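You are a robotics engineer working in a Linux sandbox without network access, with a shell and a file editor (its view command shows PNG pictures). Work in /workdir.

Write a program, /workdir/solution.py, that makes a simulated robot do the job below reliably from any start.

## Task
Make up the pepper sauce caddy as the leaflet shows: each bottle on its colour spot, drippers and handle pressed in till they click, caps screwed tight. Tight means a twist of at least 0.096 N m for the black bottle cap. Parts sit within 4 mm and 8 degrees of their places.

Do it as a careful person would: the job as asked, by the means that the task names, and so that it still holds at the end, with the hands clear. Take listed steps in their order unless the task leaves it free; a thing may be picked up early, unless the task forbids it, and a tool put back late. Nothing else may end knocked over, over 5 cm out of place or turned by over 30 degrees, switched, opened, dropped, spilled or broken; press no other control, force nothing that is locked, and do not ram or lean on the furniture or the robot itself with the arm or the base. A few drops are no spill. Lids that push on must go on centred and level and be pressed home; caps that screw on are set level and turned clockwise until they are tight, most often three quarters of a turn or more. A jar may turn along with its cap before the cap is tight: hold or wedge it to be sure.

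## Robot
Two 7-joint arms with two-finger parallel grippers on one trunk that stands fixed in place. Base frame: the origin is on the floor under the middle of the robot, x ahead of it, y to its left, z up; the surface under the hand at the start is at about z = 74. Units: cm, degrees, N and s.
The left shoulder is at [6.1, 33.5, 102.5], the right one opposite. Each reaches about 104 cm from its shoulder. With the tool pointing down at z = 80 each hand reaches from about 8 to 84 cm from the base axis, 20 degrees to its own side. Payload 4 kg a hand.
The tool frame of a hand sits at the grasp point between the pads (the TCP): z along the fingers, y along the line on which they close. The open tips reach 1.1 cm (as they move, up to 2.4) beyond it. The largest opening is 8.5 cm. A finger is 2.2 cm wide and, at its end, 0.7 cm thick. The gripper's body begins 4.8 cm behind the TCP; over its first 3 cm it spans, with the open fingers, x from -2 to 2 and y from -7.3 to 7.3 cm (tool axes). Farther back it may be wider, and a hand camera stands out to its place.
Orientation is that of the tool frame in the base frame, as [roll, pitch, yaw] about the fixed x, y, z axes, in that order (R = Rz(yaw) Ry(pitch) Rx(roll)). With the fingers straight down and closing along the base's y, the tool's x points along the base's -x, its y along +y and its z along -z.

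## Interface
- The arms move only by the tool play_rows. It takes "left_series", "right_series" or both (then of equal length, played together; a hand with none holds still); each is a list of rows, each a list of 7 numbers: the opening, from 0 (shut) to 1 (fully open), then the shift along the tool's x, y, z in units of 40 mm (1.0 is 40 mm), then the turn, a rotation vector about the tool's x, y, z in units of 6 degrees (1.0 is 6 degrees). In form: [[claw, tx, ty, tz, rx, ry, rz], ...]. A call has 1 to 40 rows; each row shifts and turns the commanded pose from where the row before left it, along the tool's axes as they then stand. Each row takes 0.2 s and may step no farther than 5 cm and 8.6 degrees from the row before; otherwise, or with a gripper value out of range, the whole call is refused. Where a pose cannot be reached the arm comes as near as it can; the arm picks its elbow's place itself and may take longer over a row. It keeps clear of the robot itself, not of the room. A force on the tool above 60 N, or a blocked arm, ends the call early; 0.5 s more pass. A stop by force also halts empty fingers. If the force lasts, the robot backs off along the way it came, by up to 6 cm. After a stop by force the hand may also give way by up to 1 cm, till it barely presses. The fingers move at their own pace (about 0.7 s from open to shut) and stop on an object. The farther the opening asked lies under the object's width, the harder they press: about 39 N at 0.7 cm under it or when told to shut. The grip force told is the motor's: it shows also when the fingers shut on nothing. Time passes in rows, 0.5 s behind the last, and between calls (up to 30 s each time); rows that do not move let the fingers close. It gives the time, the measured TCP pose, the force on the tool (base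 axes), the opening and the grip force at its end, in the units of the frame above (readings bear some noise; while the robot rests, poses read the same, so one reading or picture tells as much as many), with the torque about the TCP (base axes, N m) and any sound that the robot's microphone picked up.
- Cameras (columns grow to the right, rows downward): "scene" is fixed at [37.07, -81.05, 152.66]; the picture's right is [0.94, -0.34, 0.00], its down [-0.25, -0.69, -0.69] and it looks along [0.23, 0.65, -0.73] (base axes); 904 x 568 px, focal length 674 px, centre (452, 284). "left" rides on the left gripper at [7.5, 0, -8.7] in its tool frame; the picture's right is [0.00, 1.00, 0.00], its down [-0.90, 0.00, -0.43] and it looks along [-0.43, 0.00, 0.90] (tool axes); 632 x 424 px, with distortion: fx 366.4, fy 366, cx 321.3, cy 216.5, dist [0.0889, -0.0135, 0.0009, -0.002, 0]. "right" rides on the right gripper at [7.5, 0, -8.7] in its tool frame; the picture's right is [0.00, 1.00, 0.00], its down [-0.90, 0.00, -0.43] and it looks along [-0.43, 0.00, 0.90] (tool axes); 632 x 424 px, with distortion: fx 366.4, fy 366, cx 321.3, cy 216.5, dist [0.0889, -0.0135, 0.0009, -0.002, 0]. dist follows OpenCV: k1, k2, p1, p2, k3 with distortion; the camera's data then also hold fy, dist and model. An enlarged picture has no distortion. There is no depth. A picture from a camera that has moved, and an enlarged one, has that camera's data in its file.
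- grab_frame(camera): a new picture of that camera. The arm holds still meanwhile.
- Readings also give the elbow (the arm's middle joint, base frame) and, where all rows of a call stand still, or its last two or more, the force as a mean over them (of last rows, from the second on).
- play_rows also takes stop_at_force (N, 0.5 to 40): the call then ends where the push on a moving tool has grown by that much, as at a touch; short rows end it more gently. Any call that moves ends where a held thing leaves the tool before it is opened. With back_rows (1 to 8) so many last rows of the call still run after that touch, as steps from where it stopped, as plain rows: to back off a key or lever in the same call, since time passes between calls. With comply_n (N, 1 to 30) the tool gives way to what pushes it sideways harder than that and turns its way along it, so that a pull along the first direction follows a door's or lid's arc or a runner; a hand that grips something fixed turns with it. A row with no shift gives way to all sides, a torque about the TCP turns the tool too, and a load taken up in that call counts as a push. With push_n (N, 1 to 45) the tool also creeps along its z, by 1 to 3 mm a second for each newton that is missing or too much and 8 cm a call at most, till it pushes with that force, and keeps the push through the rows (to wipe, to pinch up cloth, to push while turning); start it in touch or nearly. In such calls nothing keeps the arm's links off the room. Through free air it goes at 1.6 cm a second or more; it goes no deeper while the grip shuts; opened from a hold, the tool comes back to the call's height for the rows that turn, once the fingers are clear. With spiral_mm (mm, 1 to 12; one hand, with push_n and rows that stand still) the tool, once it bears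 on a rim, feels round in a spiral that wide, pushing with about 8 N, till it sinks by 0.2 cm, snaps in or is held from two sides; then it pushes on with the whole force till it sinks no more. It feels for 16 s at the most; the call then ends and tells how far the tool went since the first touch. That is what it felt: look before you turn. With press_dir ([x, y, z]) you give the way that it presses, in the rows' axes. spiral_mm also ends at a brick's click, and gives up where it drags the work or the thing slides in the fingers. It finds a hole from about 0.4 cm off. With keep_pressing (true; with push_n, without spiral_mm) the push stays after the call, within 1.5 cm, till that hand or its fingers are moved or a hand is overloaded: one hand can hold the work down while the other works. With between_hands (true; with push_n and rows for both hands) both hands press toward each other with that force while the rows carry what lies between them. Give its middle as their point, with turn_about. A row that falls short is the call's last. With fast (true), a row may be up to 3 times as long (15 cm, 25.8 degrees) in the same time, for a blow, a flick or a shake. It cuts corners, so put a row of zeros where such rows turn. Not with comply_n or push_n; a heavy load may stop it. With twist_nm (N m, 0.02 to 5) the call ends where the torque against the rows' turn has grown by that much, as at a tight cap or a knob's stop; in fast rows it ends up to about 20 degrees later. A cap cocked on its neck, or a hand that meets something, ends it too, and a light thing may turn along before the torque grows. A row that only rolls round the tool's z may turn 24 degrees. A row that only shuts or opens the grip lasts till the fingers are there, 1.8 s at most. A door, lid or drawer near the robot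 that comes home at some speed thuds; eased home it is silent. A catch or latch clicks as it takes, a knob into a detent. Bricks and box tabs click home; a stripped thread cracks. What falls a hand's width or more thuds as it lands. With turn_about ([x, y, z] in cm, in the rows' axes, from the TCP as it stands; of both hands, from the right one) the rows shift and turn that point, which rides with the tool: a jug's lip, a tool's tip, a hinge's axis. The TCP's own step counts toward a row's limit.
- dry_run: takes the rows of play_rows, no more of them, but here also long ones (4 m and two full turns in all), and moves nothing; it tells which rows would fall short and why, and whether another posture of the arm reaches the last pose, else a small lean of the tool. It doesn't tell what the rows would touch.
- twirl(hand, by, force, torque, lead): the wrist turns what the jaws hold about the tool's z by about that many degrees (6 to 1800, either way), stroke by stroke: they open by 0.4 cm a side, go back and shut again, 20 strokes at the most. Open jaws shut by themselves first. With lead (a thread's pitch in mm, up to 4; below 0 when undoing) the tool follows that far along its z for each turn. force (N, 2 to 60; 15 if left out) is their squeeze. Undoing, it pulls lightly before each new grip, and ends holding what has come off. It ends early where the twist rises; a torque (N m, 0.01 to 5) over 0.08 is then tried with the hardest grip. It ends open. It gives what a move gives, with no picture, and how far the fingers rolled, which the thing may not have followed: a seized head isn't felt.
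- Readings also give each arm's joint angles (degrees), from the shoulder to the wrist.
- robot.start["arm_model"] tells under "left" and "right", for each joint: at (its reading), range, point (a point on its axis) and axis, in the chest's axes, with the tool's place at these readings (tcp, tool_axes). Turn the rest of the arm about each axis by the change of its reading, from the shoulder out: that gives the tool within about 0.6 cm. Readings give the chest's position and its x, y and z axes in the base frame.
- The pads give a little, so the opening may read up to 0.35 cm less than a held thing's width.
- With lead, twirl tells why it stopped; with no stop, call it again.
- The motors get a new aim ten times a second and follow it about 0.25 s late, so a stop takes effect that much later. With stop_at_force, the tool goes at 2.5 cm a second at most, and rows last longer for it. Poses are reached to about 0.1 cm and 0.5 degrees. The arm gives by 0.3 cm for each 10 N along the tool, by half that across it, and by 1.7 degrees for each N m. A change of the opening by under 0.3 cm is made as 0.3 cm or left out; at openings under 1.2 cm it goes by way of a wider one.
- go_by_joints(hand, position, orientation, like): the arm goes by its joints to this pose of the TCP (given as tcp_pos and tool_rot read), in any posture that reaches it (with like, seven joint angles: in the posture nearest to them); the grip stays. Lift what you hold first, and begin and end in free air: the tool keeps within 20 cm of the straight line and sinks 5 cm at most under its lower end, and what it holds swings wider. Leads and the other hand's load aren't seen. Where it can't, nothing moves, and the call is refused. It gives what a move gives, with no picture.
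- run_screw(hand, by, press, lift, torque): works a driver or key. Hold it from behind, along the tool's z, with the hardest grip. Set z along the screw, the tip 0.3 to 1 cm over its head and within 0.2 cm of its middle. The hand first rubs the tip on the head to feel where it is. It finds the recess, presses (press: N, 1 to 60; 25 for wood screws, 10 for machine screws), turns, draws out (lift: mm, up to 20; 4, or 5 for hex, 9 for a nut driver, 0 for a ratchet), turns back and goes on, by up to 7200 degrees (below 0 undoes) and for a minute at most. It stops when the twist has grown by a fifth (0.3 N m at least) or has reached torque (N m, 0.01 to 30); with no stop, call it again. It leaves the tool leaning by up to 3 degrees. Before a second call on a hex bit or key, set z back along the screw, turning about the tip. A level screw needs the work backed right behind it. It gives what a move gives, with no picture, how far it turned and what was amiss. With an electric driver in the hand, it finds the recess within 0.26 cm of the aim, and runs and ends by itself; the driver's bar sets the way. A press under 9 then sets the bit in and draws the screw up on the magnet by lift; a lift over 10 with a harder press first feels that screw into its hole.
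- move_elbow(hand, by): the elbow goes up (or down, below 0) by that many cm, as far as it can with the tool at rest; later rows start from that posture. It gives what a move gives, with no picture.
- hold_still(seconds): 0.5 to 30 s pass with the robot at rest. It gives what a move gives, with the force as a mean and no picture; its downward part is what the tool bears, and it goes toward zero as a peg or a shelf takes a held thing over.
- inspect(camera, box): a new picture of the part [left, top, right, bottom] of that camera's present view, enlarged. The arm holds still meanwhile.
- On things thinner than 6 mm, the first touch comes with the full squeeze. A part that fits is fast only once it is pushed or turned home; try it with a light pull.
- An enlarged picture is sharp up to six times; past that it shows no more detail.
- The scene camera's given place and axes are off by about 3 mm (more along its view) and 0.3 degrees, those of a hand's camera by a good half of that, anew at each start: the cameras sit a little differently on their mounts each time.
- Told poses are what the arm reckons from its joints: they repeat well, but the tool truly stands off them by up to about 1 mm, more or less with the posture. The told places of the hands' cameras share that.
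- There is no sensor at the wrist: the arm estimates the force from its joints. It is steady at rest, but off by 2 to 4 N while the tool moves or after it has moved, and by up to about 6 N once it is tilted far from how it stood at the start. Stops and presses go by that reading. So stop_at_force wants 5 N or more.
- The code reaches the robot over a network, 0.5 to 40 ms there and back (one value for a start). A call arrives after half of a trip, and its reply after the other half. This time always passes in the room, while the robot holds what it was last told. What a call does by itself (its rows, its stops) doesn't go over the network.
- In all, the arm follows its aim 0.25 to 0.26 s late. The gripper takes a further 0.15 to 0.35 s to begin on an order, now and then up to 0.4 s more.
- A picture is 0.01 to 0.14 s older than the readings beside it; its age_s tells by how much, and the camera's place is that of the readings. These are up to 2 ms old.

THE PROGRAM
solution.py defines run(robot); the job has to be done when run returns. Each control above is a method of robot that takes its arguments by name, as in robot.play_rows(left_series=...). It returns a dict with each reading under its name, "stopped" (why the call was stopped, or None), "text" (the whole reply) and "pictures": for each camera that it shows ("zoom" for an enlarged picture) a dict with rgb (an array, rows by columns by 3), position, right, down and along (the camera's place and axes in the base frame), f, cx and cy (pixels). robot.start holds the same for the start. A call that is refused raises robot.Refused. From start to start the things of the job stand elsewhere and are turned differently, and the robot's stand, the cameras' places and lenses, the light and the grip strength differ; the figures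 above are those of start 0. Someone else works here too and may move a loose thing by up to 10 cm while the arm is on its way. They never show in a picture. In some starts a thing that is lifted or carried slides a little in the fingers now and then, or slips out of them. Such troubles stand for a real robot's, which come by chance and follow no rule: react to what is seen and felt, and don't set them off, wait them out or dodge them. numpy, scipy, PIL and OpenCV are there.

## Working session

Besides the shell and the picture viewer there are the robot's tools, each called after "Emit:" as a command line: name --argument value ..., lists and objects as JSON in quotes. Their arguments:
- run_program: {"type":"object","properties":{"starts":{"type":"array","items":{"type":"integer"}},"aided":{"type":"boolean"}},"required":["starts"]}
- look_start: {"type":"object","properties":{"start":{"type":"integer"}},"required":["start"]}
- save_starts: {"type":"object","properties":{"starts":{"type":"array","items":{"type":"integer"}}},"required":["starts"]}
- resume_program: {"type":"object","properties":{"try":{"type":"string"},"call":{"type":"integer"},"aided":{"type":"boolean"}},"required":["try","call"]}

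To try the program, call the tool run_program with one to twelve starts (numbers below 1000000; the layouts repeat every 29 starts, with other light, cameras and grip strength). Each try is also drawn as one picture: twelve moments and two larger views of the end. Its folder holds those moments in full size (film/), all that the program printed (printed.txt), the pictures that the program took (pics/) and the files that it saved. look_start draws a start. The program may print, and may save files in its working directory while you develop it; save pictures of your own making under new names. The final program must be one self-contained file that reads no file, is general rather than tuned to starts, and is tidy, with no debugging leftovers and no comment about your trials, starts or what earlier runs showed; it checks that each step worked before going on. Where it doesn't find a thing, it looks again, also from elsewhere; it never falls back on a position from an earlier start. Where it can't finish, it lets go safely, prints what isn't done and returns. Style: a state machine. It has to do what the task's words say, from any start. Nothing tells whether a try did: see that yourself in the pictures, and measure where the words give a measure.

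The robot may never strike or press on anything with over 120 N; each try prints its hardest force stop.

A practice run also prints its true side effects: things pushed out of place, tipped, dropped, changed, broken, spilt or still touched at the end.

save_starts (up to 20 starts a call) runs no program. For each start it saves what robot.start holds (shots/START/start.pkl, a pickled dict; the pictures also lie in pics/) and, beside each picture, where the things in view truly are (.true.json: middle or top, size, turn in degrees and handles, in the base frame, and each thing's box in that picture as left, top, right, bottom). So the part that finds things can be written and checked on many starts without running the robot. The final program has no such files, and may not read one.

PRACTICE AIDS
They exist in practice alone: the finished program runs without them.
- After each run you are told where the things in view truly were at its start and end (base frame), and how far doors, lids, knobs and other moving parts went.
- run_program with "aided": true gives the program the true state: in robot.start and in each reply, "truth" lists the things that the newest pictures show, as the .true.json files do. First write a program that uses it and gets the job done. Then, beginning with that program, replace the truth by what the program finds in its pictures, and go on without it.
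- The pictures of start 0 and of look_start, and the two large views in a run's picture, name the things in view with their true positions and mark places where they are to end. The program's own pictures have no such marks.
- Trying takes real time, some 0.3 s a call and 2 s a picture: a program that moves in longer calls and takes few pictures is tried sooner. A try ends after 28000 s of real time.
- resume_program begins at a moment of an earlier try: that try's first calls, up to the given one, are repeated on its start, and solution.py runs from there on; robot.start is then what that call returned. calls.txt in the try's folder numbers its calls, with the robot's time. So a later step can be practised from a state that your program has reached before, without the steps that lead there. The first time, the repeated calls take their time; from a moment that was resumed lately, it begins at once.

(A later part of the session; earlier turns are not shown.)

```bash
cd /workdir && ls && wc -l src/*.py && cat build.py && cat src/h_job.py
```

```text
build.py
exp
lg.sh
mont.py
pics
pm.py
runs
shots
sm.py
solution.py
src
start0
stats.py
tmp
   89 src/a_geom.py
  237 src/b_fit.py
  194 src/c_shapes.py
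  242 src/d_arm.py
  147 src/e_kinds.py
  118 src/f_find.py
  110 src/f_lost.py
  226 src/g_plan.py
  633 src/h_job.py
 1996 total
"usage: build.py [dev files...]  -> solution.py (src/*.py, then the dev files)"
import glob,sys
parts=sorted(glob.glob('/workdir/src/[a-z]_*.py'))+sys.argv[1:]
open('/workdir/solution.py','w').write(''.join(open(p).read() for p in parts))
compile(open('/workdir/solution.py').read(),'solution.py','exec')


# ----------------------------------------------------------------------------
# The job as a state machine
# ----------------------------------------------------------------------------

# Views of the table for the left hand (mirrored for the right): x, y, the tool's yaw and pitch, distance.
SIDE_VIEWS = ((58, 30, 40, 0, 48), (72, 30, 180, 36, 46), (52, 40, -70, 0, 42))
MIDDLE_VIEWS = ((76, -4, 150, 40, 46), (60, 2, 20, 0, 48))
PARKED = SIDE_VIEWS[-1]
VIEW_CHANGES = ((0, 0, 0, 0, 0), (-6, 8, -25, 0, 2), (-3, -8, 20, 0, -4))
# Where a part bears on the rim, the next tries go aside by these steps: toward the camera, across, and turned.
ASIDE = ((0, 0, 0), (0, 0, 0), (1, 0, 0), (-1, 0, 0), (0, 1, 0), (0, -1, 0), (0, 0, 1), (0, 0, -1),
         (2, 0, 0), (-2, 0, 0), (1, 1, 0), (-1, -1, 0), (1, -1, 0), (-1, 1, 0))
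TIGHT, FIRM = 0.17, 0.27    # N m: a twist that proves a cap tight though the reading is rough, and the most to use
PATIENCE = 14               # troubles and detours for one step


class Missing(Trouble):
    def __init__(self, thing):
        super().__init__(f"the {thing.kind.name} is not where it was")
        self.thing = thing


class Step:
    """One part to be put into its seat on a base or, without a base, onto a free place of the table.

    Heights over the seat: at entry the two meet, from gap above that the hand aims, and at slack the part
    counts as in. A step that is given its part is a detour, which only makes that part fit to be taken."""

    def __init__(self, name, kind, base=None, seat=None, entry=0.0, gap=1.5, slack=0.35, part=None):
        self.name, self.kind, self.base, self.seat = name, kind, base, seat
        self.entry, self.gap, self.slack = entry, gap, slack
        self.part, self.is_detour = part, part is not None


class Job:
    """Each state is a method that returns the next one; a Trouble leads to the state recover."""

    def __init__(self, robot):
        self.arms = [Arm(robot, side) for side in ("right", "left")]
        self.arm = self.arms[-1]
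        self.first_views = [arm.calibrate() for arm in self.arms]
        self.things, self.steps, self.undone, self.failed_grasps, self.lost = [], [], [], [], []
        self.grasp = self.seat = None
        self.has_aimed = False
        self.troubles = self.searches = self.misses = self.clicks = self.rounds = 0

    def run(self):
        state = self.survey
        while state:
            try:
                state = state()
            except Trouble as trouble:
                state = self.recover(trouble)

    # Helpers: what is where

    @property
    def step(self):
        return self.steps[0]

    @property
    def rack(self):
        return self.all_of(RACK)[0]

    def all_of(self, kind):
        return [thing for thing in self.things if thing.kind is kind]

    def obstacles(self, *but):
        return [thing for thing in self.things if not isinstance(thing.carrier, Arm) and thing not in but]

    def seat_pose(self):
        return self.step.base.pose @ self.seat if self.step.base else self.seat

    def tool_over_seat(self, height):
        return shift(z=height) @ self.seat_pose() @ inverse(self.step.part.local)

    def has_clicked(self):
        return self.grasp.arm.clicks > self.clicks

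    def height_left(self):
        """How far the highest point of the part's foot is over its seat."""
        part = self.step.part
        return (apply(part.pose, part.kind.foot) - apply(self.seat_pose(), part.kind.foot))[:, 2].max()

    def hover_height(self, seat):
        """How high over its seat the part is clear of all things, whichever way it is a little off."""
        step = self.step
        if not step.base:
            return step.gap
        height = 13.0 if step.kind is HANDLE and not step.is_detour else step.entry + step.gap
        while height < 16 and part_clearance(step.kind, shift(z=height) @ seat, self.obstacles(step.part)) < 1.4:
            height += 0.5
        return height

    # Helpers: moving

    def travel(self, arm, goal):
        path = route(arm, goal, self.obstacles())
        if not arm.can_follow(path):
            raise Blocked(f"the way is out of the {arm.side} arm's reach")
        arm.go(path)

    def take_post(self, arm, post):
        x, y, yaw, pitch, distance = post
        pose = viewpoint(arm, (x, arm.outward * y, TABLE), upright(arm.outward * yaw, pitch), distance)
        if arm.joints[1] < 0:
            arm.unwind(pose)
        self.travel(arm, pose)

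    def use(self, arm):
        if arm is not self.arm:
            self.take_post(self.arm, PARKED)
            self.arm = arm

    def let_go(self):
        """Leaves the part in its seat."""
        self.step.part.put(self.seat_pose(), self.step.base)
        self.arm.held = None
        self.arm.set_opening(self.grasp.width + LET_GO)

    # Helpers: looking

    def look_round(self, change):
        """Pictures of the whole table from both hands."""
        views = []
        for arm, posts in zip(self.arms, (SIDE_VIEWS, MIDDLE_VIEWS[::-1] + SIDE_VIEWS[1::-1] + SIDE_VIEWS[2:])):
            if self.things:
                self.use(arm)
            for post in posts:
                self.take_post(arm, np.add(post, change) if post != PARKED else post)
                views.append(arm.look())
        return views

    def sight(self, thing, spread, points=None):
        """Looks closely at a thing; gives the support and its pose. spread is the doubt in level axes."""
        arm, pose = self.arm, thing.pose
        if points is None:
            points = thing.kind.outline
        view = arm.look(np.vstack([apply(pose, points) + aside for aside in circle(2.5 * spread[0], 0, 4)]))
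        view.blockers += [(other.kind.shape, other.pose, 0.05) for other in self.obstacles(thing)
                          if apart(other.pose, pose) < 25]
        axes = pose if thing.stands() else shift(*thing.middle)

        def fit(change):
            def pose_of(n):
                return axes @ change @ nudge(n) @ inverse(axes) @ pose
            numbers, support, _ = fit_edges([view], thing.kind.shape, pose_of, spread)
            return support, pose_of(numbers)

        fits = [fit(np.eye(4))]
        if fits[0][0] < 0.65:
            changes = [shift(*aside) for aside in circle(2.5 * spread[0], 0, 6)]
            changes += [turn(z=times * spread[5]) for times in (-3, 3, -6, 6) if thing.kind.period]
            fits += [(support - 0.05, found) for support, found in map(fit, changes)]
        if thing.kind in (LONG, SHORT) and thing.carrier is None:
            fits.append(fit(inverse(axes) @ best_of(fits) @ thing.kind.flip @ inverse(pose) @ axes))
        return max(fits, key=lambda pair: pair[0])

    def view_of_load(self):
        """A picture of the held part, with all poses in the tool's frame."""
        arm, part = self.arm, self.arm.held
        view = arm.look(np.vstack([apply(part.pose, part.kind.outline) + aside for aside in circle(0.7, 0, 4)]))
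        view.blockers = view.blockers[:1] + [(other.kind.shape, other.pose, 0.05) for other in self.obstacles()
                                             if apart(other.pose, part.pose) < 15]
        return view.seen_from(arm.pose)

    def sight_load(self, widely=True):
        """Looks how the held part sits in the fingers, in which it may have slid or swung by its weight.

        The handle's posts are faint against the caddy, so it is looked at from several heights on the way down."""
        arm, part = self.arm, self.arm.held
        views, pads = [self.view_of_load()], shift(z=finger_tip(arm.width) - 0.7)
        twist = {0: 0.01, 90: 2.0}.get(part.kind.period, 0.4)

        def fit(local, wide=1, roll=0.4, doubt=0.0):
            def local_of(n):
                return pads @ nudge([*n[:5], 0]) @ inverse(pads) @ local @ turn(z=n[5])
            spread = [0.12 * wide, 0.07, 0.1 * wide, roll, 1.2 * wide, twist]
            numbers, support, _ = fit_edges(views, part.kind.shape, local_of, spread)
            return support - 0.01 * (wide - 1) - doubt, local_of(numbers)

        fits = [fit(part.local)]
        if widely and part.kind is HANDLE and not self.step.is_detour:
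            for _ in range(2):
                arm.move(shift(z=-2.5) @ arm.aim)
                views.append(self.view_of_load())
            fits = [fit(part.local @ shift(z=BAR) @ turn(x=roll) @ shift(z=-BAR), wide, 0.8)
                    for roll in np.arange(-9, 10, 1.5) for wide in (1, 3)]
        elif widely:
            down = -arm.pose[2, :3]
            lever = np.cross(apply(part.local, part.kind.middle) - pads[:3, 3], down)[1]
            swings = np.sign(lever) * np.arange(0, 20 if abs(lever) > 1 else 1, 4)
            fits += [fit(shift(*drop * down) @ pads @ turn(y=swing) @ inverse(pads) @ part.local, doubt=0.04)
                     for drop in (0, 0.4, 0.8, 1.2) for swing in swings]
        if widely:
            fits += [fit(best_of(fits), wide) for wide in (4, 9)]
        return fit(best_of(fits))

    def measure_load(self, widely=True):
        support, local = self.sight_load(widely)
        if support < 0.4:
            raise Trouble(f"the {self.arm.held.kind.name} is not plain to see in the fingers")
        self.arm.held.local = local

    def measure_base(self):
        """Looks where the seat is now; a bottle with its dripper in is told by the dripper."""
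        step = self.step
        target, points = step.base, None
        if step.kind is CAP:
            target, = [thing for thing in self.all_of(DRIPPER) if thing.carrier is step.base]
        if step.kind is DRIPPER:
            points = np.vstack([circle(1.6, MOUTH), circle(1.6, COLLAR)])
        support, pose = self.sight(target, [0.15, 0.15, 0.06, 0.01, 0.01, 1.0], points)
        if support < 0.5:
            support, pose = self.sight(target, [0.6, 0.6, 0.06, 0.01, 0.01, 4.0], points)
        if support < 0.45:
            raise Missing(step.base.carrier or step.base)
        step.base.put(pose if target is step.base else pose @ inverse(target.local), step.base.carrier)

    # Helpers: choosing

    def choose(self, grasps, is_held=False):
        """Chooses among grasps, and the way round that the part goes in. Tells whether any will do."""
        step, choice = self.step, {}
        if step.base:
            seats = [(0, step.base.pose @ step.seat @ turned) for turned in step.kind.turns]
        else:
            seats = free_places(step.part, self.arms, self.obstacles(step.part))
        if not seats:
            return False
        hover = shift(z=self.hover_height(seats[0][1]))

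        def first_cost(grasp):
            arm = grasp.arm
            change = 1.0 if arm is not self.arm else abs(arm.spin_to(grasp.ways()[0][0])) / 500
            return (grasp.strain() + change + apart(grasp.thing.pose, seats[0][1]) / 30
                    + 10 * sum(grasp.is_like(other) for other in self.failed_grasps))

        def further_cost(grasp):
            arm, grip, cost = grasp.arm, grasp.grip, 0 if is_held else grasp.crowding(self.obstacles())
            if cost == np.inf:
                return cost
            others, twist = self.obstacles(grasp.thing, step.base), arm.posture(grasp.thing.pose @ grip)[4]

            def strain(option):
                extra, seat = option
                if (seat @ grip)[2, 2] > -0.4:
                    return np.inf
                return (extra + max(arm.strain(seat @ grip), arm.strain(hover @ seat @ grip)) + grasp.slant(seat)
                        + abs(arm.posture(seat @ grip)[4] - twist) / 500)

            def crowded(option):
                tool = option[1] @ grip
                return crowding(min(hand_clearance(pose, grasp.width + LET_GO, others)
                                    for pose in (tool, hover @ tool, tool @ shift(z=-STANDOFF)))) / 2

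            choice[grasp], more = cheapest(seats, strain, crowded)
            return cost + more

        grasp, _ = cheapest(grasps, (lambda _: 0) if is_held else first_cost, further_cost)
        if grasp:
            self.grasp, step.part, seat = grasp, grasp.thing, choice[grasp][1]
            self.seat = inverse(step.base.pose) @ seat if step.base else seat
        return grasp is not None

    def grasps_of(self, parts):
        return [Grasp(arm, part, grip) for part in parts for grip in part.grips() for arm in self.arms]

    def plan_detour(self, part, grasps, is_held=False):
        """Puts a step first that sets a part down where it can be taken afresh: the handle in its rack if that
        can be done, else on the table."""
        detours = [Step(f"{part.kind.name} set down", part.kind, part=part)]
        if part.kind is HANDLE:
            detours.insert(0, Step("handle put back", HANDLE, self.rack, IN_RACK[HANDLE], 2.0, 1.5, 0.6, part))
        for detour in detours:
            self.steps.insert(0, detour)
            if self.choose(grasps, is_held):
                return True
            self.steps.pop(0)
        return False

    # States: the plain course of the job

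    def survey(self):
        """Finds all things and lists the steps of the leaflet."""
        survey, things = Survey(self.first_views + self.look_round(VIEW_CHANGES[self.troubles % 3])), []
        self.first_views = []
        for kind in [LEAFLET, CADDY, RACK, STRIP, *list(BOTTLES.values())[::-1]] + [CAP] * 4 + [DRIPPER] * 4:
            pose = survey.find(kind)
            if pose is None:
                raise Trouble(f"no {kind.name} in sight")
            found = [Thing(kind, pose)]
            if kind is RACK:
                found += [Thing(part, home, found[0]) for part, home in IN_RACK.items()]
            for thing in found:
                survey.explain(thing)
            things += found
        caddy = things[1]
        spots, floor = survey.spots(caddy), shift(z=FLOOR)
        self.things, self.troubles = things, 0
        bottles = [self.all_of(BOTTLES[colour])[0] for colour in COLOURS]
        if max(norm(caddy.pose[:2, 3] - arm.shoulder[:2]) for arm in self.arms) > EASY_REACH:
            self.steps.append(Step("caddy brought nearer", CADDY))
        self.steps += [Step("long divider", LONG, caddy, floor, RIM - FLOOR, 2.0),
                       Step("short divider", SHORT, caddy, floor @ turn(z=90), RIM - FLOOR, 2.0)]
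        self.steps += [Step(colour + " bottle", BOTTLES[colour], caddy, shift(*spots[colour]), RIM - FLOOR, 2.0)
< truncated lines 339-344 >
...OP - FLOOR, 1.0, 0.6))
        return self.plan

    def plan(self):
        """Chooses the part, the hand and the grip; a part that has fallen or is hard to take is set down first."""
        if not self.steps:
            return self.finish
        step, self.has_aimed = self.step, False
        parts = [t for t in self.all_of(step.kind) if t.carrier is None or t.carrier.kind is RACK]
        step.part = parts[0]
        if self.choose(self.grasps_of([part for part in parts if part.stands()])):
            return self.approach
        self.troubles += 1
        if self.troubles <= PATIENCE and any(self.plan_detour(part, self.grasps_of([part])) for part in parts):
            return self.approach
        if self.troubles <= PATIENCE and apply(step.part.pose, step.kind.outline)[:, 2].max() < TABLE + 7:
            return self.drag
        raise Trouble(f"no clear grip on the {step.kind.name}")

    def approach(self):
        """Brings the hand over the part and looks where it is now."""
        part = self.step.part
        self.use(self.grasp.arm)
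        self.arm.opening = self.grasp.width + SPARE
        self.travel(self.arm, self.grasp.ways()[0][0])
        yaw = min(8.0, 12 / part.kind.radius) if part.kind.period else 0.01
        spread = [0.3, 0.3, 0.06, 1.5 if part.carrier else 0.01, 0.01, yaw]
        support, pose = self.sight(part, spread if part.stands() else [0.25, 0.25, 0.06, 1.0, 1.0, 2.0])
        if support < (0.45 if part.stands() else 0.35):
            raise Missing(part)
        is_flipped = pose[:3, 2] @ part.pose[:3, 2] < 0
        part.put(pose, part.carrier)
        return self.resume if is_flipped else self.take

    def take(self):
        arm, part, width = self.arm, self.step.part, self.grasp.width
        way_in, way_out = self.grasp.ways()
        arm.settle(way_in[0], np.zeros((1, 3)), 0.12)
        if not arm.follow(through(way_in, 0.5), stop_at_force=12):
            if norm(arm.pose[:3, 3] - way_in[-1][:3, 3]) > 0.4:
                raise Trouble(f"the fingers met something on their way to the {part.kind.name}")
            arm.move(shift(z=0.15) @ arm.pose)
        arm.set_opening(width - 0.8)
        if abs(arm.width - width) > 0.35:
            raise Trouble(f"the fingers closed to {arm.width:.1f} cm on the {part.kind.name}")
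        part.carrier, part.local, arm.held, arm.held_width = arm, inverse(self.grasp.grip), part, width
        arm.go(through([arm.aim] + way_out, 0.6))
        return self.carry

    def carry(self):
        self.misses, self.rounds, self.clicks, self.has_aimed = 0, 0, self.grasp.arm.clicks, True
        self.travel(self.arm, self.tool_over_seat(self.hover_height(self.seat_pose())))
        return self.aim

    def aim(self):
        """Looks at the held part and at its seat, and again from nearer where the first look was from afar."""
        arm, step = self.arm, self.step
        self.measure_load()
        if not step.base:
            return self.lower
        self.measure_base()
        near, height = step.entry + step.gap, self.height_left()
        if height > near + 2:
            arm.go(through([arm.aim, self.tool_over_seat(height), self.tool_over_seat(near)], 1.5), stop_at_force=12)
            self.measure_load(widely=False)
            self.measure_base()
        return self.enter

    def enter(self):
        """Feels the part's foot past the rim."""
        arm, step = self.arm, self.step
        along, across, turned = 0.07 * np.array(ASIDE[self.misses])
        pivot = shift(*self.seat_pose()[:3, 3]) @ turn(z=heading(arm.aim))
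        aside = pivot @ shift(along, across) @ turn(z=np.degrees(turned / max(step.kind.radius, 3))) @ inverse(pivot)
        arm.settle(aside @ self.tool_over_seat(step.entry + 0.3), apply(step.part.local, step.kind.foot))
        arm.follow(line(arm.aim, shift(z=-1.1) @ arm.aim, 0.1), stop_at_force=7)
        if step.kind.radius > 4:
            self.measure_load(widely=step.kind is not HANDLE)
        return self.lower if self.height_left() < step.entry - 0.3 else self.miss

    def lower(self):
        arm, step = self.arm, self.step
        if not step.base:
            arm.settle(self.tool_over_seat(0.6), apply(step.part.local, step.kind.outline), 0.08)
        start, left = arm.aim, self.height_left()
        near = shift(z=-max(0.0, left - step.slack - 0.2)) @ start
        arm.follow(line(start, near, 0.35) + line(near, shift(z=-left - 0.35) @ start, 0.1), stop_at_force=9)
        if step.base and self.height_left() > step.slack:
            return self.miss
        if step.is_detour:
            return self.release
        return {DRIPPER: self.press, HANDLE: self.push_home, CAP: self.screw}.get(step.kind, self.release)

    def miss(self):
        self.misses += 1
        self.arm.move(shift(z=self.hover_height(self.seat_pose()) - self.height_left()) @ self.arm.pose, 1.0)
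        if self.misses == len(ASIDE):
            raise Trouble(f"the {self.step.kind.name} does not go in")
        return self.aim

    def press(self):
        """Presses the held part in till it clicks."""
        for force in (22, 30):
            self.arm.push_down(force)
            if self.has_clicked():
                return self.release
        return self.push_home

    def push_home(self):
        """Lets go of the part and presses on its top with shut fingers till it clicks."""
        arm, step = self.arm, self.step
        self.let_go()
        arm.move(arm.aim @ shift(z=-4.5), 1.5)
        arm.set_opening(0)
        yaw, top = split(arm.aim)[1], step.kind.height + (0.3 if step.kind is HANDLE else 0)
        for along, force in ((0, 40), (-5.5, 40), (5.5, 40), (0, 45)) if step.kind is HANDLE else ((0, 40),):
            point = shift(*apply(step.part.pose, (along, 0, top)))
            pose = min((point @ upright(yaw, pitch, roll) @ shift(z=-finger_tip(1.1))
                        for pitch in (0, -10, 10) for roll in (0, -10, 10)), key=lambda p: arm.strain(p) + lean(p) / 5)
            arm.move(shift(z=1.5) @ pose, 2.0)
            arm.follow(line(arm.aim, shift(z=-0.5) @ pose, 0.25), stop_at_force=8)
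            arm.push_down(force)
            arm.move(shift(z=1.5) @ pose, 1.0)
            if along > 0 and self.has_clicked():
                break
        if not self.has_clicked():
            self.undone.append(f"{step.name} (no click was heard)")
        arm.opening = 5.0
        self.travel(arm, self.seat_pose() @ self.grasp.grip @ shift(z=-STANDOFF))
        return self.check

    def screw(self):
        """Lets the cap settle on its thread and sets the hand upright round it."""
        arm, cap = self.arm, self.step.part
        self.let_go()
        arm.move(shift(*cap.pose[:3, 3] + 1.7 * Z) @ upright(split(arm.pose)[1]) @ shift(z=-finger_tip(CAP_WIDTH)), 1)
        return self.run_down

    def run_down(self):
        arm = self.arm
        arm.call("twirl", hand=arm.side, by=900, force=20, torque=0.06, lead=2.5)
        arm.aim, arm.opening = arm.pose, arm.width
        return self.tighten

    def tighten(self):
        """Turns the cap on with the hardest grip while the cell holds the bottle, then sets the bottle square."""
        arm, twists = self.arm, [0.0]
        arm.set_opening(0)
        idle = arm.twist
        while len(twists) < 10 and sorted(twists)[-2:][0] < FIRM:
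            arm.follow([arm.aim @ turn(z=angle) for angle in (2, 4, 4, 4)])
            twists.append(arm.twist - idle)
        arm.follow([arm.aim @ turn(z=-angle) for angle in (2, 4, 6, 8)])
        self.rounds += 1
        if sorted(twists)[-2] < TIGHT:
            if self.rounds < 4:
                return self.screw
            self.undone.append(f"{self.step.name} (it did not come tight)")
        return self.release

    def release(self):
        self.let_go()
        self.arm.move(self.arm.aim @ shift(z=-STANDOFF), 1.5)
        return self.check

    def check(self):
        step = self.step
        support, pose = self.sight(step.part, [0.12, 0.12, 0.15, 0.5, 0.5, 1.0])
        if support < 0.4 or norm(pose[:3, 3] - step.part.pose[:3, 3]) > 0.6:
            raise Trouble(f"the {step.kind.name} does not sit in its place")
        return self.next_step

    def next_step(self):
        if not self.steps.pop(0).is_detour:
            self.troubles, self.searches, self.failed_grasps = 0, 0, []
        return self.plan

    def finish(self):
        self.take_post(self.arm, PARKED)
        return self.report

    def report(self):
        left = self.undone + [step.name for step in self.steps if not step.is_detour]
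        for name in left if self.things else ["all of it, as not all things were found"]:
            print("Not done:", name)

    # States: after a trouble

    def recover(self, trouble):
        """Decides what to do about a trouble; moves nothing."""
        arm = self.arm
        print("Trouble:", trouble)
        self.troubles += 1
        for each in self.arms:
            each.aim = each.pose
        has_slipped = arm.has_lost_load()
        if has_slipped:
            arm.held.put(arm.held.pose, None)
            arm.held = None
        if self.troubles > PATIENCE + 2 or not self.steps and self.things:
            return self.report
        if self.troubles > (PATIENCE if self.things else 3):
            return self.give_up
        if not self.things:
            return self.survey
        part = self.step.part
        if arm.held:
            self.lost = [trouble.thing] if isinstance(trouble, Missing) else []
            return self.lift_clear
        if not has_slipped and not isinstance(trouble, Missing) and self.grasp:
            self.failed_grasps.append(self.grasp)
        self.lost = [thing for thing in self.things if thing.carrier is None and part.rests_on(thing)
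                     and thing is not part] + [part]
        return self.back_off

    def lift_clear(self):
        """Lifts the held part clear; then looks for its lost base, or sets the part down to take it afresh."""
        arm = self.arm
        arm.move(arm.within_reach(shift(z=4.0) @ arm.aim), 1.0)
        if self.lost:
            return self.search
        if self.step.is_detour:
            self.steps.pop(0)
        self.failed_grasps.append(self.grasp)
        if not self.plan_detour(arm.held, [self.grasp], True) and not self.choose([self.grasp], True):
            raise Trouble(f"no place to set the {arm.held.kind.name} down")
        return self.carry

    def back_off(self):
        arm = self.arm
        arm.set_opening(max(arm.width, self.grasp.width + LET_GO) if self.grasp else arm.width)
        if hand_clearance(arm.pose, arm.opening, self.things) < 3:
            arm.move(arm.within_reach(arm.aim @ shift(z=-STANDOFF)), 1.5)
        return self.search

    def search(self):
        """Looks from several sides for things that were moved or have fallen; then over the whole table."""
        arm, views = self.arm, []
        self.searches += 1
        if not arm.held:
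            arm.opening = FULL_OPENING
        if self.searches % 4 or arm.held:
            aside = circle(5, 0, 5)[2 * self.searches % 5] * (self.searches > 1)
            for pose in lookouts(arm, np.array([*self.lost[-1].middle[:2], TABLE]) + aside, self.obstacles(*self.lost)):
                with contextlib.suppress(Blocked):
                    self.travel(arm, pose)
                    views.append(arm.look())
                if len(views) == 4:
                    break
        if len(views) < 2:
            views += self.look_round(VIEW_CHANGES[self.searches // 4 % 3]) if not arm.held else [arm.look()]
        for first, lost in enumerate(self.lost):
            known = [thing for thing in self.obstacles() if not any(map(thing.rests_on, self.lost[first:]))]
            self.relocate(lost, Lookout(views, known))
        return self.carry if arm.held else self.resume

    def relocate(self, lost, lookout):
        """Notes where a lost thing is now, and whether that is its place in the rack or the step's seat."""
        kind, step = lost.kind, self.step
        homes = [(self.rack, self.rack.pose @ IN_RACK[kind], 3.0, 0.5)] if kind in IN_RACK else []
        if lost is step.part and step.base and not step.is_detour and self.has_aimed:
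            homes.append((step.base, self.seat_pose(), 0.5, step.slack + 0.2))
        pose = lookout.locate(lost, [home[1] for home in homes]) if kind.rests else lookout.find(kind)
        if pose is None:
            raise Missing(lost)
        if kind is CADDY:
            pose = pose @ turn(z=180 * round(wrap(heading(lost.pose) - heading(pose)) / 180))
        lost.put(pose, None)
        homes.append((None, shift(*pose[:2, 3], TABLE) @ turn(z=heading(pose)), 0.5, 0.3))
        for base, seat, along, up in homes:
            if lost.sits_in(seat, along, up):
                lost.put(seat @ shift((inverse(seat) @ pose)[0, 3] if base is self.rack else 0), base)
                break

    def resume(self):
        """Goes on with the step; a part that is in its seat already is only fastened."""
        arm, step = self.arm, self.step
        if step.is_detour:
            self.steps.pop(0)
        if step.is_detour or not step.base or step.part.carrier is not step.base:
            return self.plan
        if step.kind not in (DRIPPER, CAP, HANDLE) or step.kind is not CAP and self.has_clicked():
            return self.next_step
        self.use(self.grasp.arm)
        arm, grip = self.arm, step.part.pose @ self.grasp.grip
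        arm.opening = self.grasp.width + LET_GO
        self.travel(arm, grip @ shift(z=-STANDOFF))
        arm.move(shift(z=1.0) @ grip, 0.5, stop_at_force=12)
        return self.screw if step.kind is CAP else self.push_home

    def drag(self):
        """Presses shut fingers on a part that cannot be gripped where it lies, and draws it into the open."""
        part = self.step.part
        arm, pose, way = plan_drag(part, self.arms, self.obstacles(part))
        self.use(arm)
        arm.set_opening(0)
        self.travel(arm, shift(z=1.5) @ pose)
        arm.follow(line(arm.aim, shift(z=-2.5) @ pose, 0.2), stop_at_force=6)
        arm.bear_down(8, [arm.aim] * 3 + line(arm.aim, shift(*way) @ arm.aim, 0.3))
        arm.ease_off(8)
        arm.move(shift(z=4.0) @ arm.aim, 1.5)
        part.put(shift(*way) @ part.pose, None)
        self.lost = [part]
        return self.search

    def give_up(self):
        """Lowers what is held till it touches, lets go, and takes the hand away."""
        arm = self.arm
        if arm.held:
            drop = apply(arm.held.pose, arm.held.kind.outline)[:, 2].min() - TABLE + 0.5
            arm.follow(line(arm.aim, shift(z=-drop) @ arm.aim, 0.5), stop_at_force=8)
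            arm.held.put(arm.held.pose, None)
            arm.held = None
            arm.set_opening(arm.width + LET_GO)
            arm.move(arm.within_reach(arm.aim @ shift(z=-STANDOFF)), 1.5)
        return self.finish


def run(robot):
    Job(robot).run()
```

```bash
cd /workdir && sed -n 322,336p src/h_job.py; cat src/d_arm.py; cat src/e_kinds.py
```

```text
        parts = [t for t in self.all_of(step.kind) if t.carrier is None or t.carrier.kind is RACK]
        step.part = parts[0]
        if self.choose(self.grasps_of([part for part in parts if part.stands()])):
            return self.approach
        self.troubles += 1
        if self.troubles <= PATIENCE and any(self.plan_detour(part, self.grasps_of([part])) for part in parts):
            return self.approach
        if self.troubles <= PATIENCE and apply(step.part.pose, step.kind.outline)[:, 2].max() < TABLE + 7:
            return self.drag
        raise Trouble(f"no clear grip on the {step.kind.name}")

    def approach(self):
        """Brings the hand over the part and looks where it is now."""
        part = self.step.part
        self.use(self.grasp.arm)


# ----------------------------------------------------------------------------
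# One arm with its gripper and camera
# ----------------------------------------------------------------------------

TABLE = 74.0
FULL_OPENING = 8.5
GIVE = 0.055            # cm by which the arm is sent deeper than it stands, for each N of a push
DOWN = turn(y=180)


class Trouble(Exception):
    """A step did not work."""


class Blocked(Trouble):
    """A way is barred; nothing has moved."""


def upright(yaw, pitch=0.0, roll=0.0):
    """The turn of a tool that points down; pitch swings the fingers toward the camera's side."""
    return turn(z=yaw) @ turn(x=roll, y=pitch) @ DOWN


def split(pose):
    """A tool's turn as its lean (a level rotation vector) and its yaw."""
    axis = np.cross(Z, -pose[:3, 2])
    tilt = unit(axis) * np.degrees(np.arctan2(norm(axis), -pose[2, 2]))
    return tilt, heading(turn(*-tilt) @ pose @ DOWN)


def line(start, end, step=4.0, spin=None):
    """The poses after start on the straight way to end, in steps of at most step cm."""
    (tilt_a, yaw_a), (tilt_b, yaw_b) = split(start), split(end)
    yaw = wrap(yaw_b - yaw_a)
    if spin is not None:
        yaw = spin + wrap(yaw - spin)
    way, tilt = end[:3, 3] - start[:3, 3], tilt_b - tilt_a
    count = int(np.ceil(max(norm(way) / step, np.hypot(yaw, norm(tilt)) / min(7.8, 4 * step), 1)))
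    return [shift(*start[:3, 3] + share * way) @ turn(*tilt_a + share * tilt) @ upright(yaw_a + share * yaw)
            for share in np.arange(1, count + 1) / count]


def through(poses, step):
    return [pose for a, b in zip(poses, poses[1:]) for pose in line(a, b, step)]


class Arm:
    def __init__(self, robot, side):
        self.robot, self.side = robot, side
        model = robot.start["arm_model"][side]
        chest = frame(robot.start["chest position"], np.array(robot.start["chest axes"]).T)
        joints = apply(chest, model["point"] + [model["tcp"]])
        self.shoulder = joints[1]
        self.upper, self.fore, self.hand = norm(np.diff(joints[[1, 3, 5, 7]], axis=0))
        self.reach = self.upper + self.fore - 1.3
        self.roll_sense = np.sign(np.dot(model["axis"][6], model["tool_axes"][2]))
        self.outward = np.sign(self.shoulder[1])
        self.clicks = 0
        self.read(robot.start)
        self.aim, self.opening = self.pose, min(self.width, FULL_OPENING)
        self.lens = View(robot.start["pictures"][side])
        self.camera, self.mount = inverse(self.pose) @ self.lens.told, np.eye(4)
        self.held, self.held_width = None, 0.0

    def read(self, reply):
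        self.pose = frame(reply[self.side + "_tcp_pos"],
                          Rotation.from_euler("xyz", reply[self.side + "_tool_rot"], degrees=True).as_matrix())
        self.width = reply[self.side + "_gripper_width"]
        self.force = np.array(reply[self.side + "_ft_force"])
        self.twist = reply[self.side + "_ft_torque"][2]
        self.joints = reply[self.side + "_joint angles"]
        self.stopped = reply["stopped"]
        self.clicks += reply["text"].count("snap")

    def call(self, control, **arguments):
        try:
            reply = getattr(self.robot, control)(**arguments)
        except self.robot.Refused as refusal:
            raise Trouble(f"{control} was refused: {refusal}") from refusal
        if self.side + "_tcp_pos" in reply:
            self.read(reply)
        return reply

    # Reach

    def wrist(self, pose):
        return pose[:3, 3] - self.hand * pose[:3, 2]

    def posture(self, pose):
        """With the elbow up: the stretch (cm), the upper arm's rise, the forearm's heading,
        the wrist's bend, and its twist (zero with the camera away from the elbow)."""
        way = self.wrist(pose) - self.shoulder
        stretch, ahead = norm(way), unit(way)
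        along = min(self.upper, (self.upper ** 2 - self.fore ** 2 + stretch ** 2) / (2 * stretch))
        upper = along * ahead + np.sqrt(self.upper ** 2 - along ** 2) * unit(Z - ahead[2] * ahead)
        fore = unit(way - upper) @ pose[:3, :3]
        return (stretch, *np.degrees([np.arctan2(upper[2], upper[:2] @ unit(way[:2])), np.arctan2(way[1], way[0]),
                                      np.arccos(fore[2]), np.arctan2(fore[1], fore[0])]))

    def strain(self, pose):
        """How awkward a pose is: zero if easy, infinite if out of reach."""
        stretch, rise, _, bend, twist = self.posture(pose)
        across = -min(self.outward * pose[1, 3], self.outward * self.wrist(pose)[1])
        if not (33 < stretch < self.reach and rise < 84 and 20 < bend < 110 and abs(twist) < 145 and across < 33):
            return np.inf
        beyond = [(stretch - self.reach + 4) / 3, (rise - 72) / 10, (40 - bend) / 15, (bend - 98) / 10,
                  (abs(twist) - 100) / 35, (across - 24) / 6]
        return float((np.maximum(beyond, 0) ** 2).sum())

    def within_reach(self, pose):
        """The pose, drawn toward the shoulder as far as the arm needs."""
        for _ in range(40):
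            stretch, _, _, bend, _ = self.posture(pose)
            if stretch < self.reach + 0.2 and bend < 111:
                break
            pose = shift(*0.5 * unit((self.shoulder - self.wrist(pose))[:2])) @ pose
        return pose

    def spin_to(self, pose):
        """About how far the tool has to yaw to get there without passing the wrist's stop."""
        _, _, bearing, _, _ = self.posture(self.pose)
        _, _, new_bearing, _, new_twist = self.posture(pose)
        return new_twist + self.roll_sense * self.joints[6] + wrap(new_bearing - bearing)

    # Moves

    def miss(self):
        """How far the tool stands from where it was sent (cm, degrees)."""
        off = inverse(self.aim) @ self.pose
        return float(norm(off[:3, 3])), float(norm(rotation_vector(off)))

    def rows(self, path):
        steps = [inverse(a) @ b for a, b in zip([self.aim] + path, path)]
        return [[float(v) for v in (self.opening / FULL_OPENING, *s[:3, 3] / 4, *rotation_vector(s) / 6)]
                for s in steps]

    def can_follow(self, path):
        """Whether the robot finds nearly all of a path in reach and clear of its other arm."""
        rows = self.rows(path[::-(len(path) // 40 + 1)][::-1])
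        short = re.search(r"fall short: row ([\d, ]+)", self.call("dry_run", **{self.side + "_series": rows})["text"])
        return not short or short[1].count(",") < 2

    def follow(self, path, **options):
        """Plays the poses as rows. Tells whether the call ran to its end."""
        rows = self.rows(path)
        self.aim = path[-1]
        for first in range(0, len(rows), 40):
            self.call("play_rows", **{self.side + "_series": rows[first:first + 40]}, **options)
            if self.stopped or "push_n" in options:
                self.aim = self.pose
            if self.has_lost_load():
                raise Trouble(f"the {self.held.kind.name} slipped out of the fingers")
            if self.stopped:
                return False
        return True

    def go(self, path, **options):
        """Follows a path through free air to its end."""
        for _ in range(3):
            if not self.follow(path, **options):
                raise Trouble(f"the {self.side} arm was stopped: {self.stopped}")
            distance, angle = self.miss()
            if distance < 0.25 and angle < 1.2:
                return
            self.aim, path = self.pose, line(self.pose, path[-1], 1.0)
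            if distance > 3 or angle > 10:
                break
        if distance > 0.6 or angle > 3:
            raise Trouble(f"the {self.side} arm fell short by {distance:.1f} cm and {angle:.0f} degrees")

    def move(self, pose, step=3.0, **options):
        self.go(line(self.aim, pose, step), **options)

    def unwind(self, pose):
        """Goes to a pose by the joints, into the posture with the upper arm ahead and the elbow up."""
        angles = Rotation.from_matrix(pose[:3, :3]).as_euler("xyz", degrees=True)
        self.call("go_by_joints", hand=self.side, position=pose[:3, 3].tolist(), orientation=angles.tolist(),
                  like=[0, 25, 0, 80, 0, 80, float(-self.roll_sense * self.posture(pose)[4])])
        self.aim = self.pose

    def settle(self, pose, points, tolerance=0.035):
        """Corrects the aim until points that ride with the tool are level with their places at this pose."""
        self.move(pose, 1.0)
        for _ in range(5):
            now = apply(self.pose, points)
            if norm((apply(pose, points) - now)[:, :2]).max() < tolerance:
                return
            centre = shift(*now.mean(0))
            error = numbers_of(inverse(centre) @ pose @ inverse(self.pose) @ centre)
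            self.follow([centre @ nudge(0.8 * error) @ inverse(centre) @ self.aim])

    def set_opening(self, width):
        self.opening = float(np.clip(width, 0, FULL_OPENING))
        self.follow([self.aim])

    def bear_down(self, force, path):
        """Presses straight down along a path and keeps the push."""
        self.follow(path, push_n=float(force), press_dir=(-Z @ self.pose[:3, :3]).tolist(), keep_pressing=True)

    def ease_off(self, force):
        self.follow(line(self.aim, shift(z=GIVE * force) @ self.aim, 1.0))
        self.aim = self.pose

    def push_down(self, force):
        self.bear_down(force, [self.aim] * 7)
        self.ease_off(force)

    def has_lost_load(self):
        return self.held is not None and self.width < self.held_width - 0.45

    # Pictures

    def covered(self, view):
        """Marks what this hand and its load hide in a view."""
        view.blockers.append((fingers_cover(self.width), self.pose, 0.15))
        if self.held:
            view.blockers.append((self.held.kind.shape, self.held.pose, 0.1))
        return view

    def look(self, points=None):
        """A picture from the hand; given points, it is enlarged round them."""
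        if points is None:
            picture = self.call("grab_frame", camera=self.side)["pictures"][self.side]
        else:
            self.lens.pose, size = self.pose @ self.camera @ self.mount, self.lens.size
            pixels = np.clip(self.lens.project(points), 0, size)
            half = np.clip(((np.ptp(pixels, axis=0) + 16) / size).max(), 1 / 6, 1) * size / 2
            middle = np.clip((pixels.min(0) + pixels.max(0)) / 2, half, size - half)
            box = [int(v) for v in (*middle - half, *middle + half)]
            picture = self.call("inspect", camera=self.side, box=box)["pictures"]["zoom"]
        return self.covered(View(picture, self.mount))

    def calibrate(self):
        """Finds how the camera truly sits on its mount from the fingers in its first picture."""
        view = View(self.robot.start["pictures"][self.side])
        numbers, support, _ = fit_edges([view], fingers_shape(self.width),
                                        lambda n: view.told @ inverse(self.camera @ nudge(n)), [0.17] * 6, 0.02)
        if support > 0.5:
            self.mount = nudge(numbers)
        return self.covered(View(self.robot.start["pictures"][self.side], self.mount))


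# ----------------------------------------------------------------------------
# Kinds of things: how each is told in a picture and where it may be gripped
# ----------------------------------------------------------------------------

class Grip:
    """Where the fingertips stand in a part's frame, and the width that they close on."""

    def __init__(self, tips, width):
        self.tips, self.width = tips, width
        self.pose = tips @ shift(z=-finger_tip(width))


class Kind:
    """marks: groups of (look, points at one height); period: the turn after which it looks the same;
    grips: for the standing part; rests: the ways it can lie, from the least fallen on."""

    def __init__(self, name, shape, marks=(), period=180, grips=(), rests=()):
        self.name, self.shape, self.marks, self.period = name, shape, marks, period
        self.grips, self.rests = grips, rests
        self.turns = [turn(z=yaw) for yaw in range(0, 360, period or 15)]
        self.outline = np.vstack(shape.clouds())
        self.foot = self.outline[self.outline[:, 2] < 0.15]
        self.height = self.outline[:, 2].max()
        self.radius = norm(self.outline[:, :2]).max()
        self.middle = self.height / 2 * Z
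        self.flip = shift(z=self.height) @ turn(x=180)
        self.skin = np.vstack(shape.clouds(3))
        inner = np.random.default_rng(0).uniform(self.outline.min(0), self.outline.max(0), (600, 3))
        self.body = inner[shape.hides(inner, inner + 1e-3, -0.15)][:16]


class Rest:
    """A way for a fallen part to lie, so turned that a hand that leans toward -x can turn it further up.

    The fingers close along y on width, with their tips at one of the points."""

    def __init__(self, pose, width, points):
        self.pose = pose
        self.grips = [Grip(inverse(pose) @ shift(*point) @ shift(z=0.7 * np.sin(np.radians(abs(pitch))))
                           @ upright(yaw, pitch), width)
                      for point in points for yaw in (0, 180) for pitch in range(-60, 61, 15)]


def toppled(height, middle):
    """The pose of a part that lies with its top toward -x and its axis at that height."""
    return shift(z=height) @ turn(y=-90) @ shift(z=-middle)


def border(half_x, half_y, height):
    xs, ys = np.linspace(-half_x, half_x, 9), np.linspace(-half_y, half_y, 7)
    return np.vstack([lattice(xs, ys[[0, -1]], [height]), lattice(xs[[0, -1]], ys, [height])])


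def round_grips(width, height, rise, pitches):
    """Grips from all sides; leaning fingers stay higher by rise times the lean's tangent."""
    return [Grip(shift(z=height + rise * np.tan(np.radians(abs(pitch)))) @ upright(yaw, pitch), width)
            for yaw in range(0, 360, 15) for pitch in pitches]


def bottle_kind(colour):
    marks = [("solid", border(1.6, 1.6, 1.5)), ("solid", border(1.6, 1.6, 6.0)), ("clear", border(2.9, 2.9, 6.0)),
             (colour, circle(0.8, 7.0))]
    return Kind(colour + " bottle", bottle_shape(), marks, 90,
                round_grips(2.2, COLLAR + 0.2, 0.8, (0, -12, 12, -24, 24, -33, 33)),
                [Rest(toppled(2.1, 5.0), 4.2, [(0, 0, 0.7)]),
                 Rest(toppled(2.7, 5.0) @ turn(z=45), 5.45, [(0, 0, 1.3)])])


def divider_kind(name, half, slot_on_top, places):
    grips = [Grip(shift(x, 0, 2.7) @ upright(yaw, pitch), 0.8)
             for x in places for yaw in (0, 180) for pitch in (0, -10, 10, -20, 20)]
    middle, end = PLATE_HEIGHT / 2, half - 2.6
    on_end = Rest(toppled(half, middle), 0.8, [(-0.3, 0, half + end - 0.5)])
    upside_down = Rest(shift(z=PLATE_HEIGHT) @ turn(x=180), 0.8, [(-end, 0, 1.8)])
    flat = Rest(shift(z=0.4) @ turn(x=-90) @ shift(z=-middle), PLATE_HEIGHT, [(-end, 0, 0.2), (end, 0, 0.2)])
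    return Kind(name, divider_shape(half, slot_on_top), (), 180, grips, [on_end, upside_down, flat])


COLOURS = ("brown", "green", "yellow", "red")
BOTTLES = {colour: bottle_kind(colour) for colour in COLOURS}
LEAFLET = Kind("leaflet", leaflet_shape(),
               [("white", lattice([0.577 * z], np.linspace(-20, 20, 21), [z])) for z in (1.0, 5.0)]
               + [("clear", lattice([-1.0], np.linspace(-20, 20, 21), [0])),
                  ("clear", lattice([1.7], [-23.5, -22.3, 22.3, 23.5], [3.0]))], 360)
STRIP = Kind("wooden strip", strip_shape(), [("pine", border(8.3, 1.4, 1.2)), ("clear", border(9.9, 2.9, 1.2))])
RACK = Kind("rack", rack_shape(),
            [("solid", border(8.8, 5.3, 0.4)), ("clear", border(10.4, 6.9, 0.4)), ("pine", border(8.5, 1, 2.4) + 4.5 * Y),
             ("solid", lattice(range(-7, 8), [RACK_PITCH], [RACK_FLOOR + BAR]))], 360)
CADDY = Kind("caddy", caddy_shape(),
             [("cedar", border(5.7, 5.45, RIM)), ("solid", border(8.0, 5.3, 0.4)), ("clear", border(9.5, 6.9, 0.4))],
             180, [Grip(shift(0, y, RIM - 2.6) @ upright(yaw, pitch), 1.0)
                   for y in (-5.45, 5.45) for yaw in (0, 180) for pitch in (0, -15, 15)])
LONG = divider_kind("long divider", 5.9, True, [0])
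SHORT = divider_kind("short divider", 5.34, False, [-2, 2])
HANDLE = Kind("handle", handle_shape(), (), 180,
              [Grip(shift(z=BAR) @ upright(yaw, pitch, roll) @ shift(z=1.3), 1.8)
               for yaw in (0, 180) for pitch in (0, -12, 12) for roll in (-20, 20, -28, 28)],
              [Rest(turn(y=1.6) @ toppled(0.7, BAR / 2) @ turn(z=90), 1.0, [(-3, -SOCKET, 0.2), (-3, SOCKET, 0.2)])])
IN_RACK = {kind: shift(0, y, RACK_FLOOR) for kind, y in ((LONG, -RACK_PITCH), (SHORT, 0), (HANDLE, RACK_PITCH))}
DRIPPER = Kind("dripper", dripper_shape(), [("white", circle(0.6, 1.4)), ("clear", circle(1.8, 1.2))], 0,
               round_grips(2.1, PLUG + 0.2, 0.4, (0, -10, 10, -20, 20)),
               [Rest(toppled(1.0, 1.2), 2.1, [(0, 0, 0.2)])])
CAP = Kind("cap", cap_shape(), [("black", circle(0.9, 2.9)), ("solid", circle(0.9, 0.4)), ("clear", circle(2.2, 2.0))],
           0, round_grips(CAP_WIDTH, 1.4, 0, (0, -10, 10, -20, 20)),
           [Rest(toppled(CAP_WIDTH / 2, 1.9), CAP_WIDTH, [(0, 0, 0.4)])])


class Thing:
    """A thing on the table, in a hand, or on another thing that it then moves with."""

    def __init__(self, kind, pose, carrier=None):
        self.kind, self.carrier, self.local = kind, carrier, pose

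    @property
    def pose(self):
        return self.carrier.pose @ self.local if self.carrier else self.local

    @property
    def middle(self):
        return apply(self.pose, self.kind.middle)

    def stands(self):
        return self.pose[2, 2] > 0.95

    def sits_in(self, seat, along, up):
        """Whether it is in a seat, or no farther than given along the seat's x and above it."""
        off = inverse(seat) @ self.pose
        is_square = not self.kind.period or abs(wrap(heading(off), self.kind.period)) < 8
        return is_square and off[2, 2] > 0.99 and (np.abs(off[:3, 3]) < (along, 0.5, up)).all()

    def grips(self):
        """A fallen part may be taken in any way that leaves the fingers' line about level."""
        if self.stands():
            return self.kind.grips
        grips = [Grip(turned @ grip.tips, grip.width)
                 for turned in self.kind.turns for rest in self.kind.rests for grip in rest.grips]
        ups = [self.pose[2] @ grip.pose for grip in grips]
        return [grip for grip, up in zip(grips, ups) if up[2] < -0.45 and abs(up[1]) < (0.6 if self.kind.period else 0.14)]

    def rests_on(self, other):
        """Whether this is the other thing or is carried by it."""
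        return self is other or isinstance(self.carrier, Thing) and self.carrier.rests_on(other)

    def put(self, pose, carrier):
        self.carrier, self.local = carrier, inverse(carrier.pose) @ pose if carrier else pose
```

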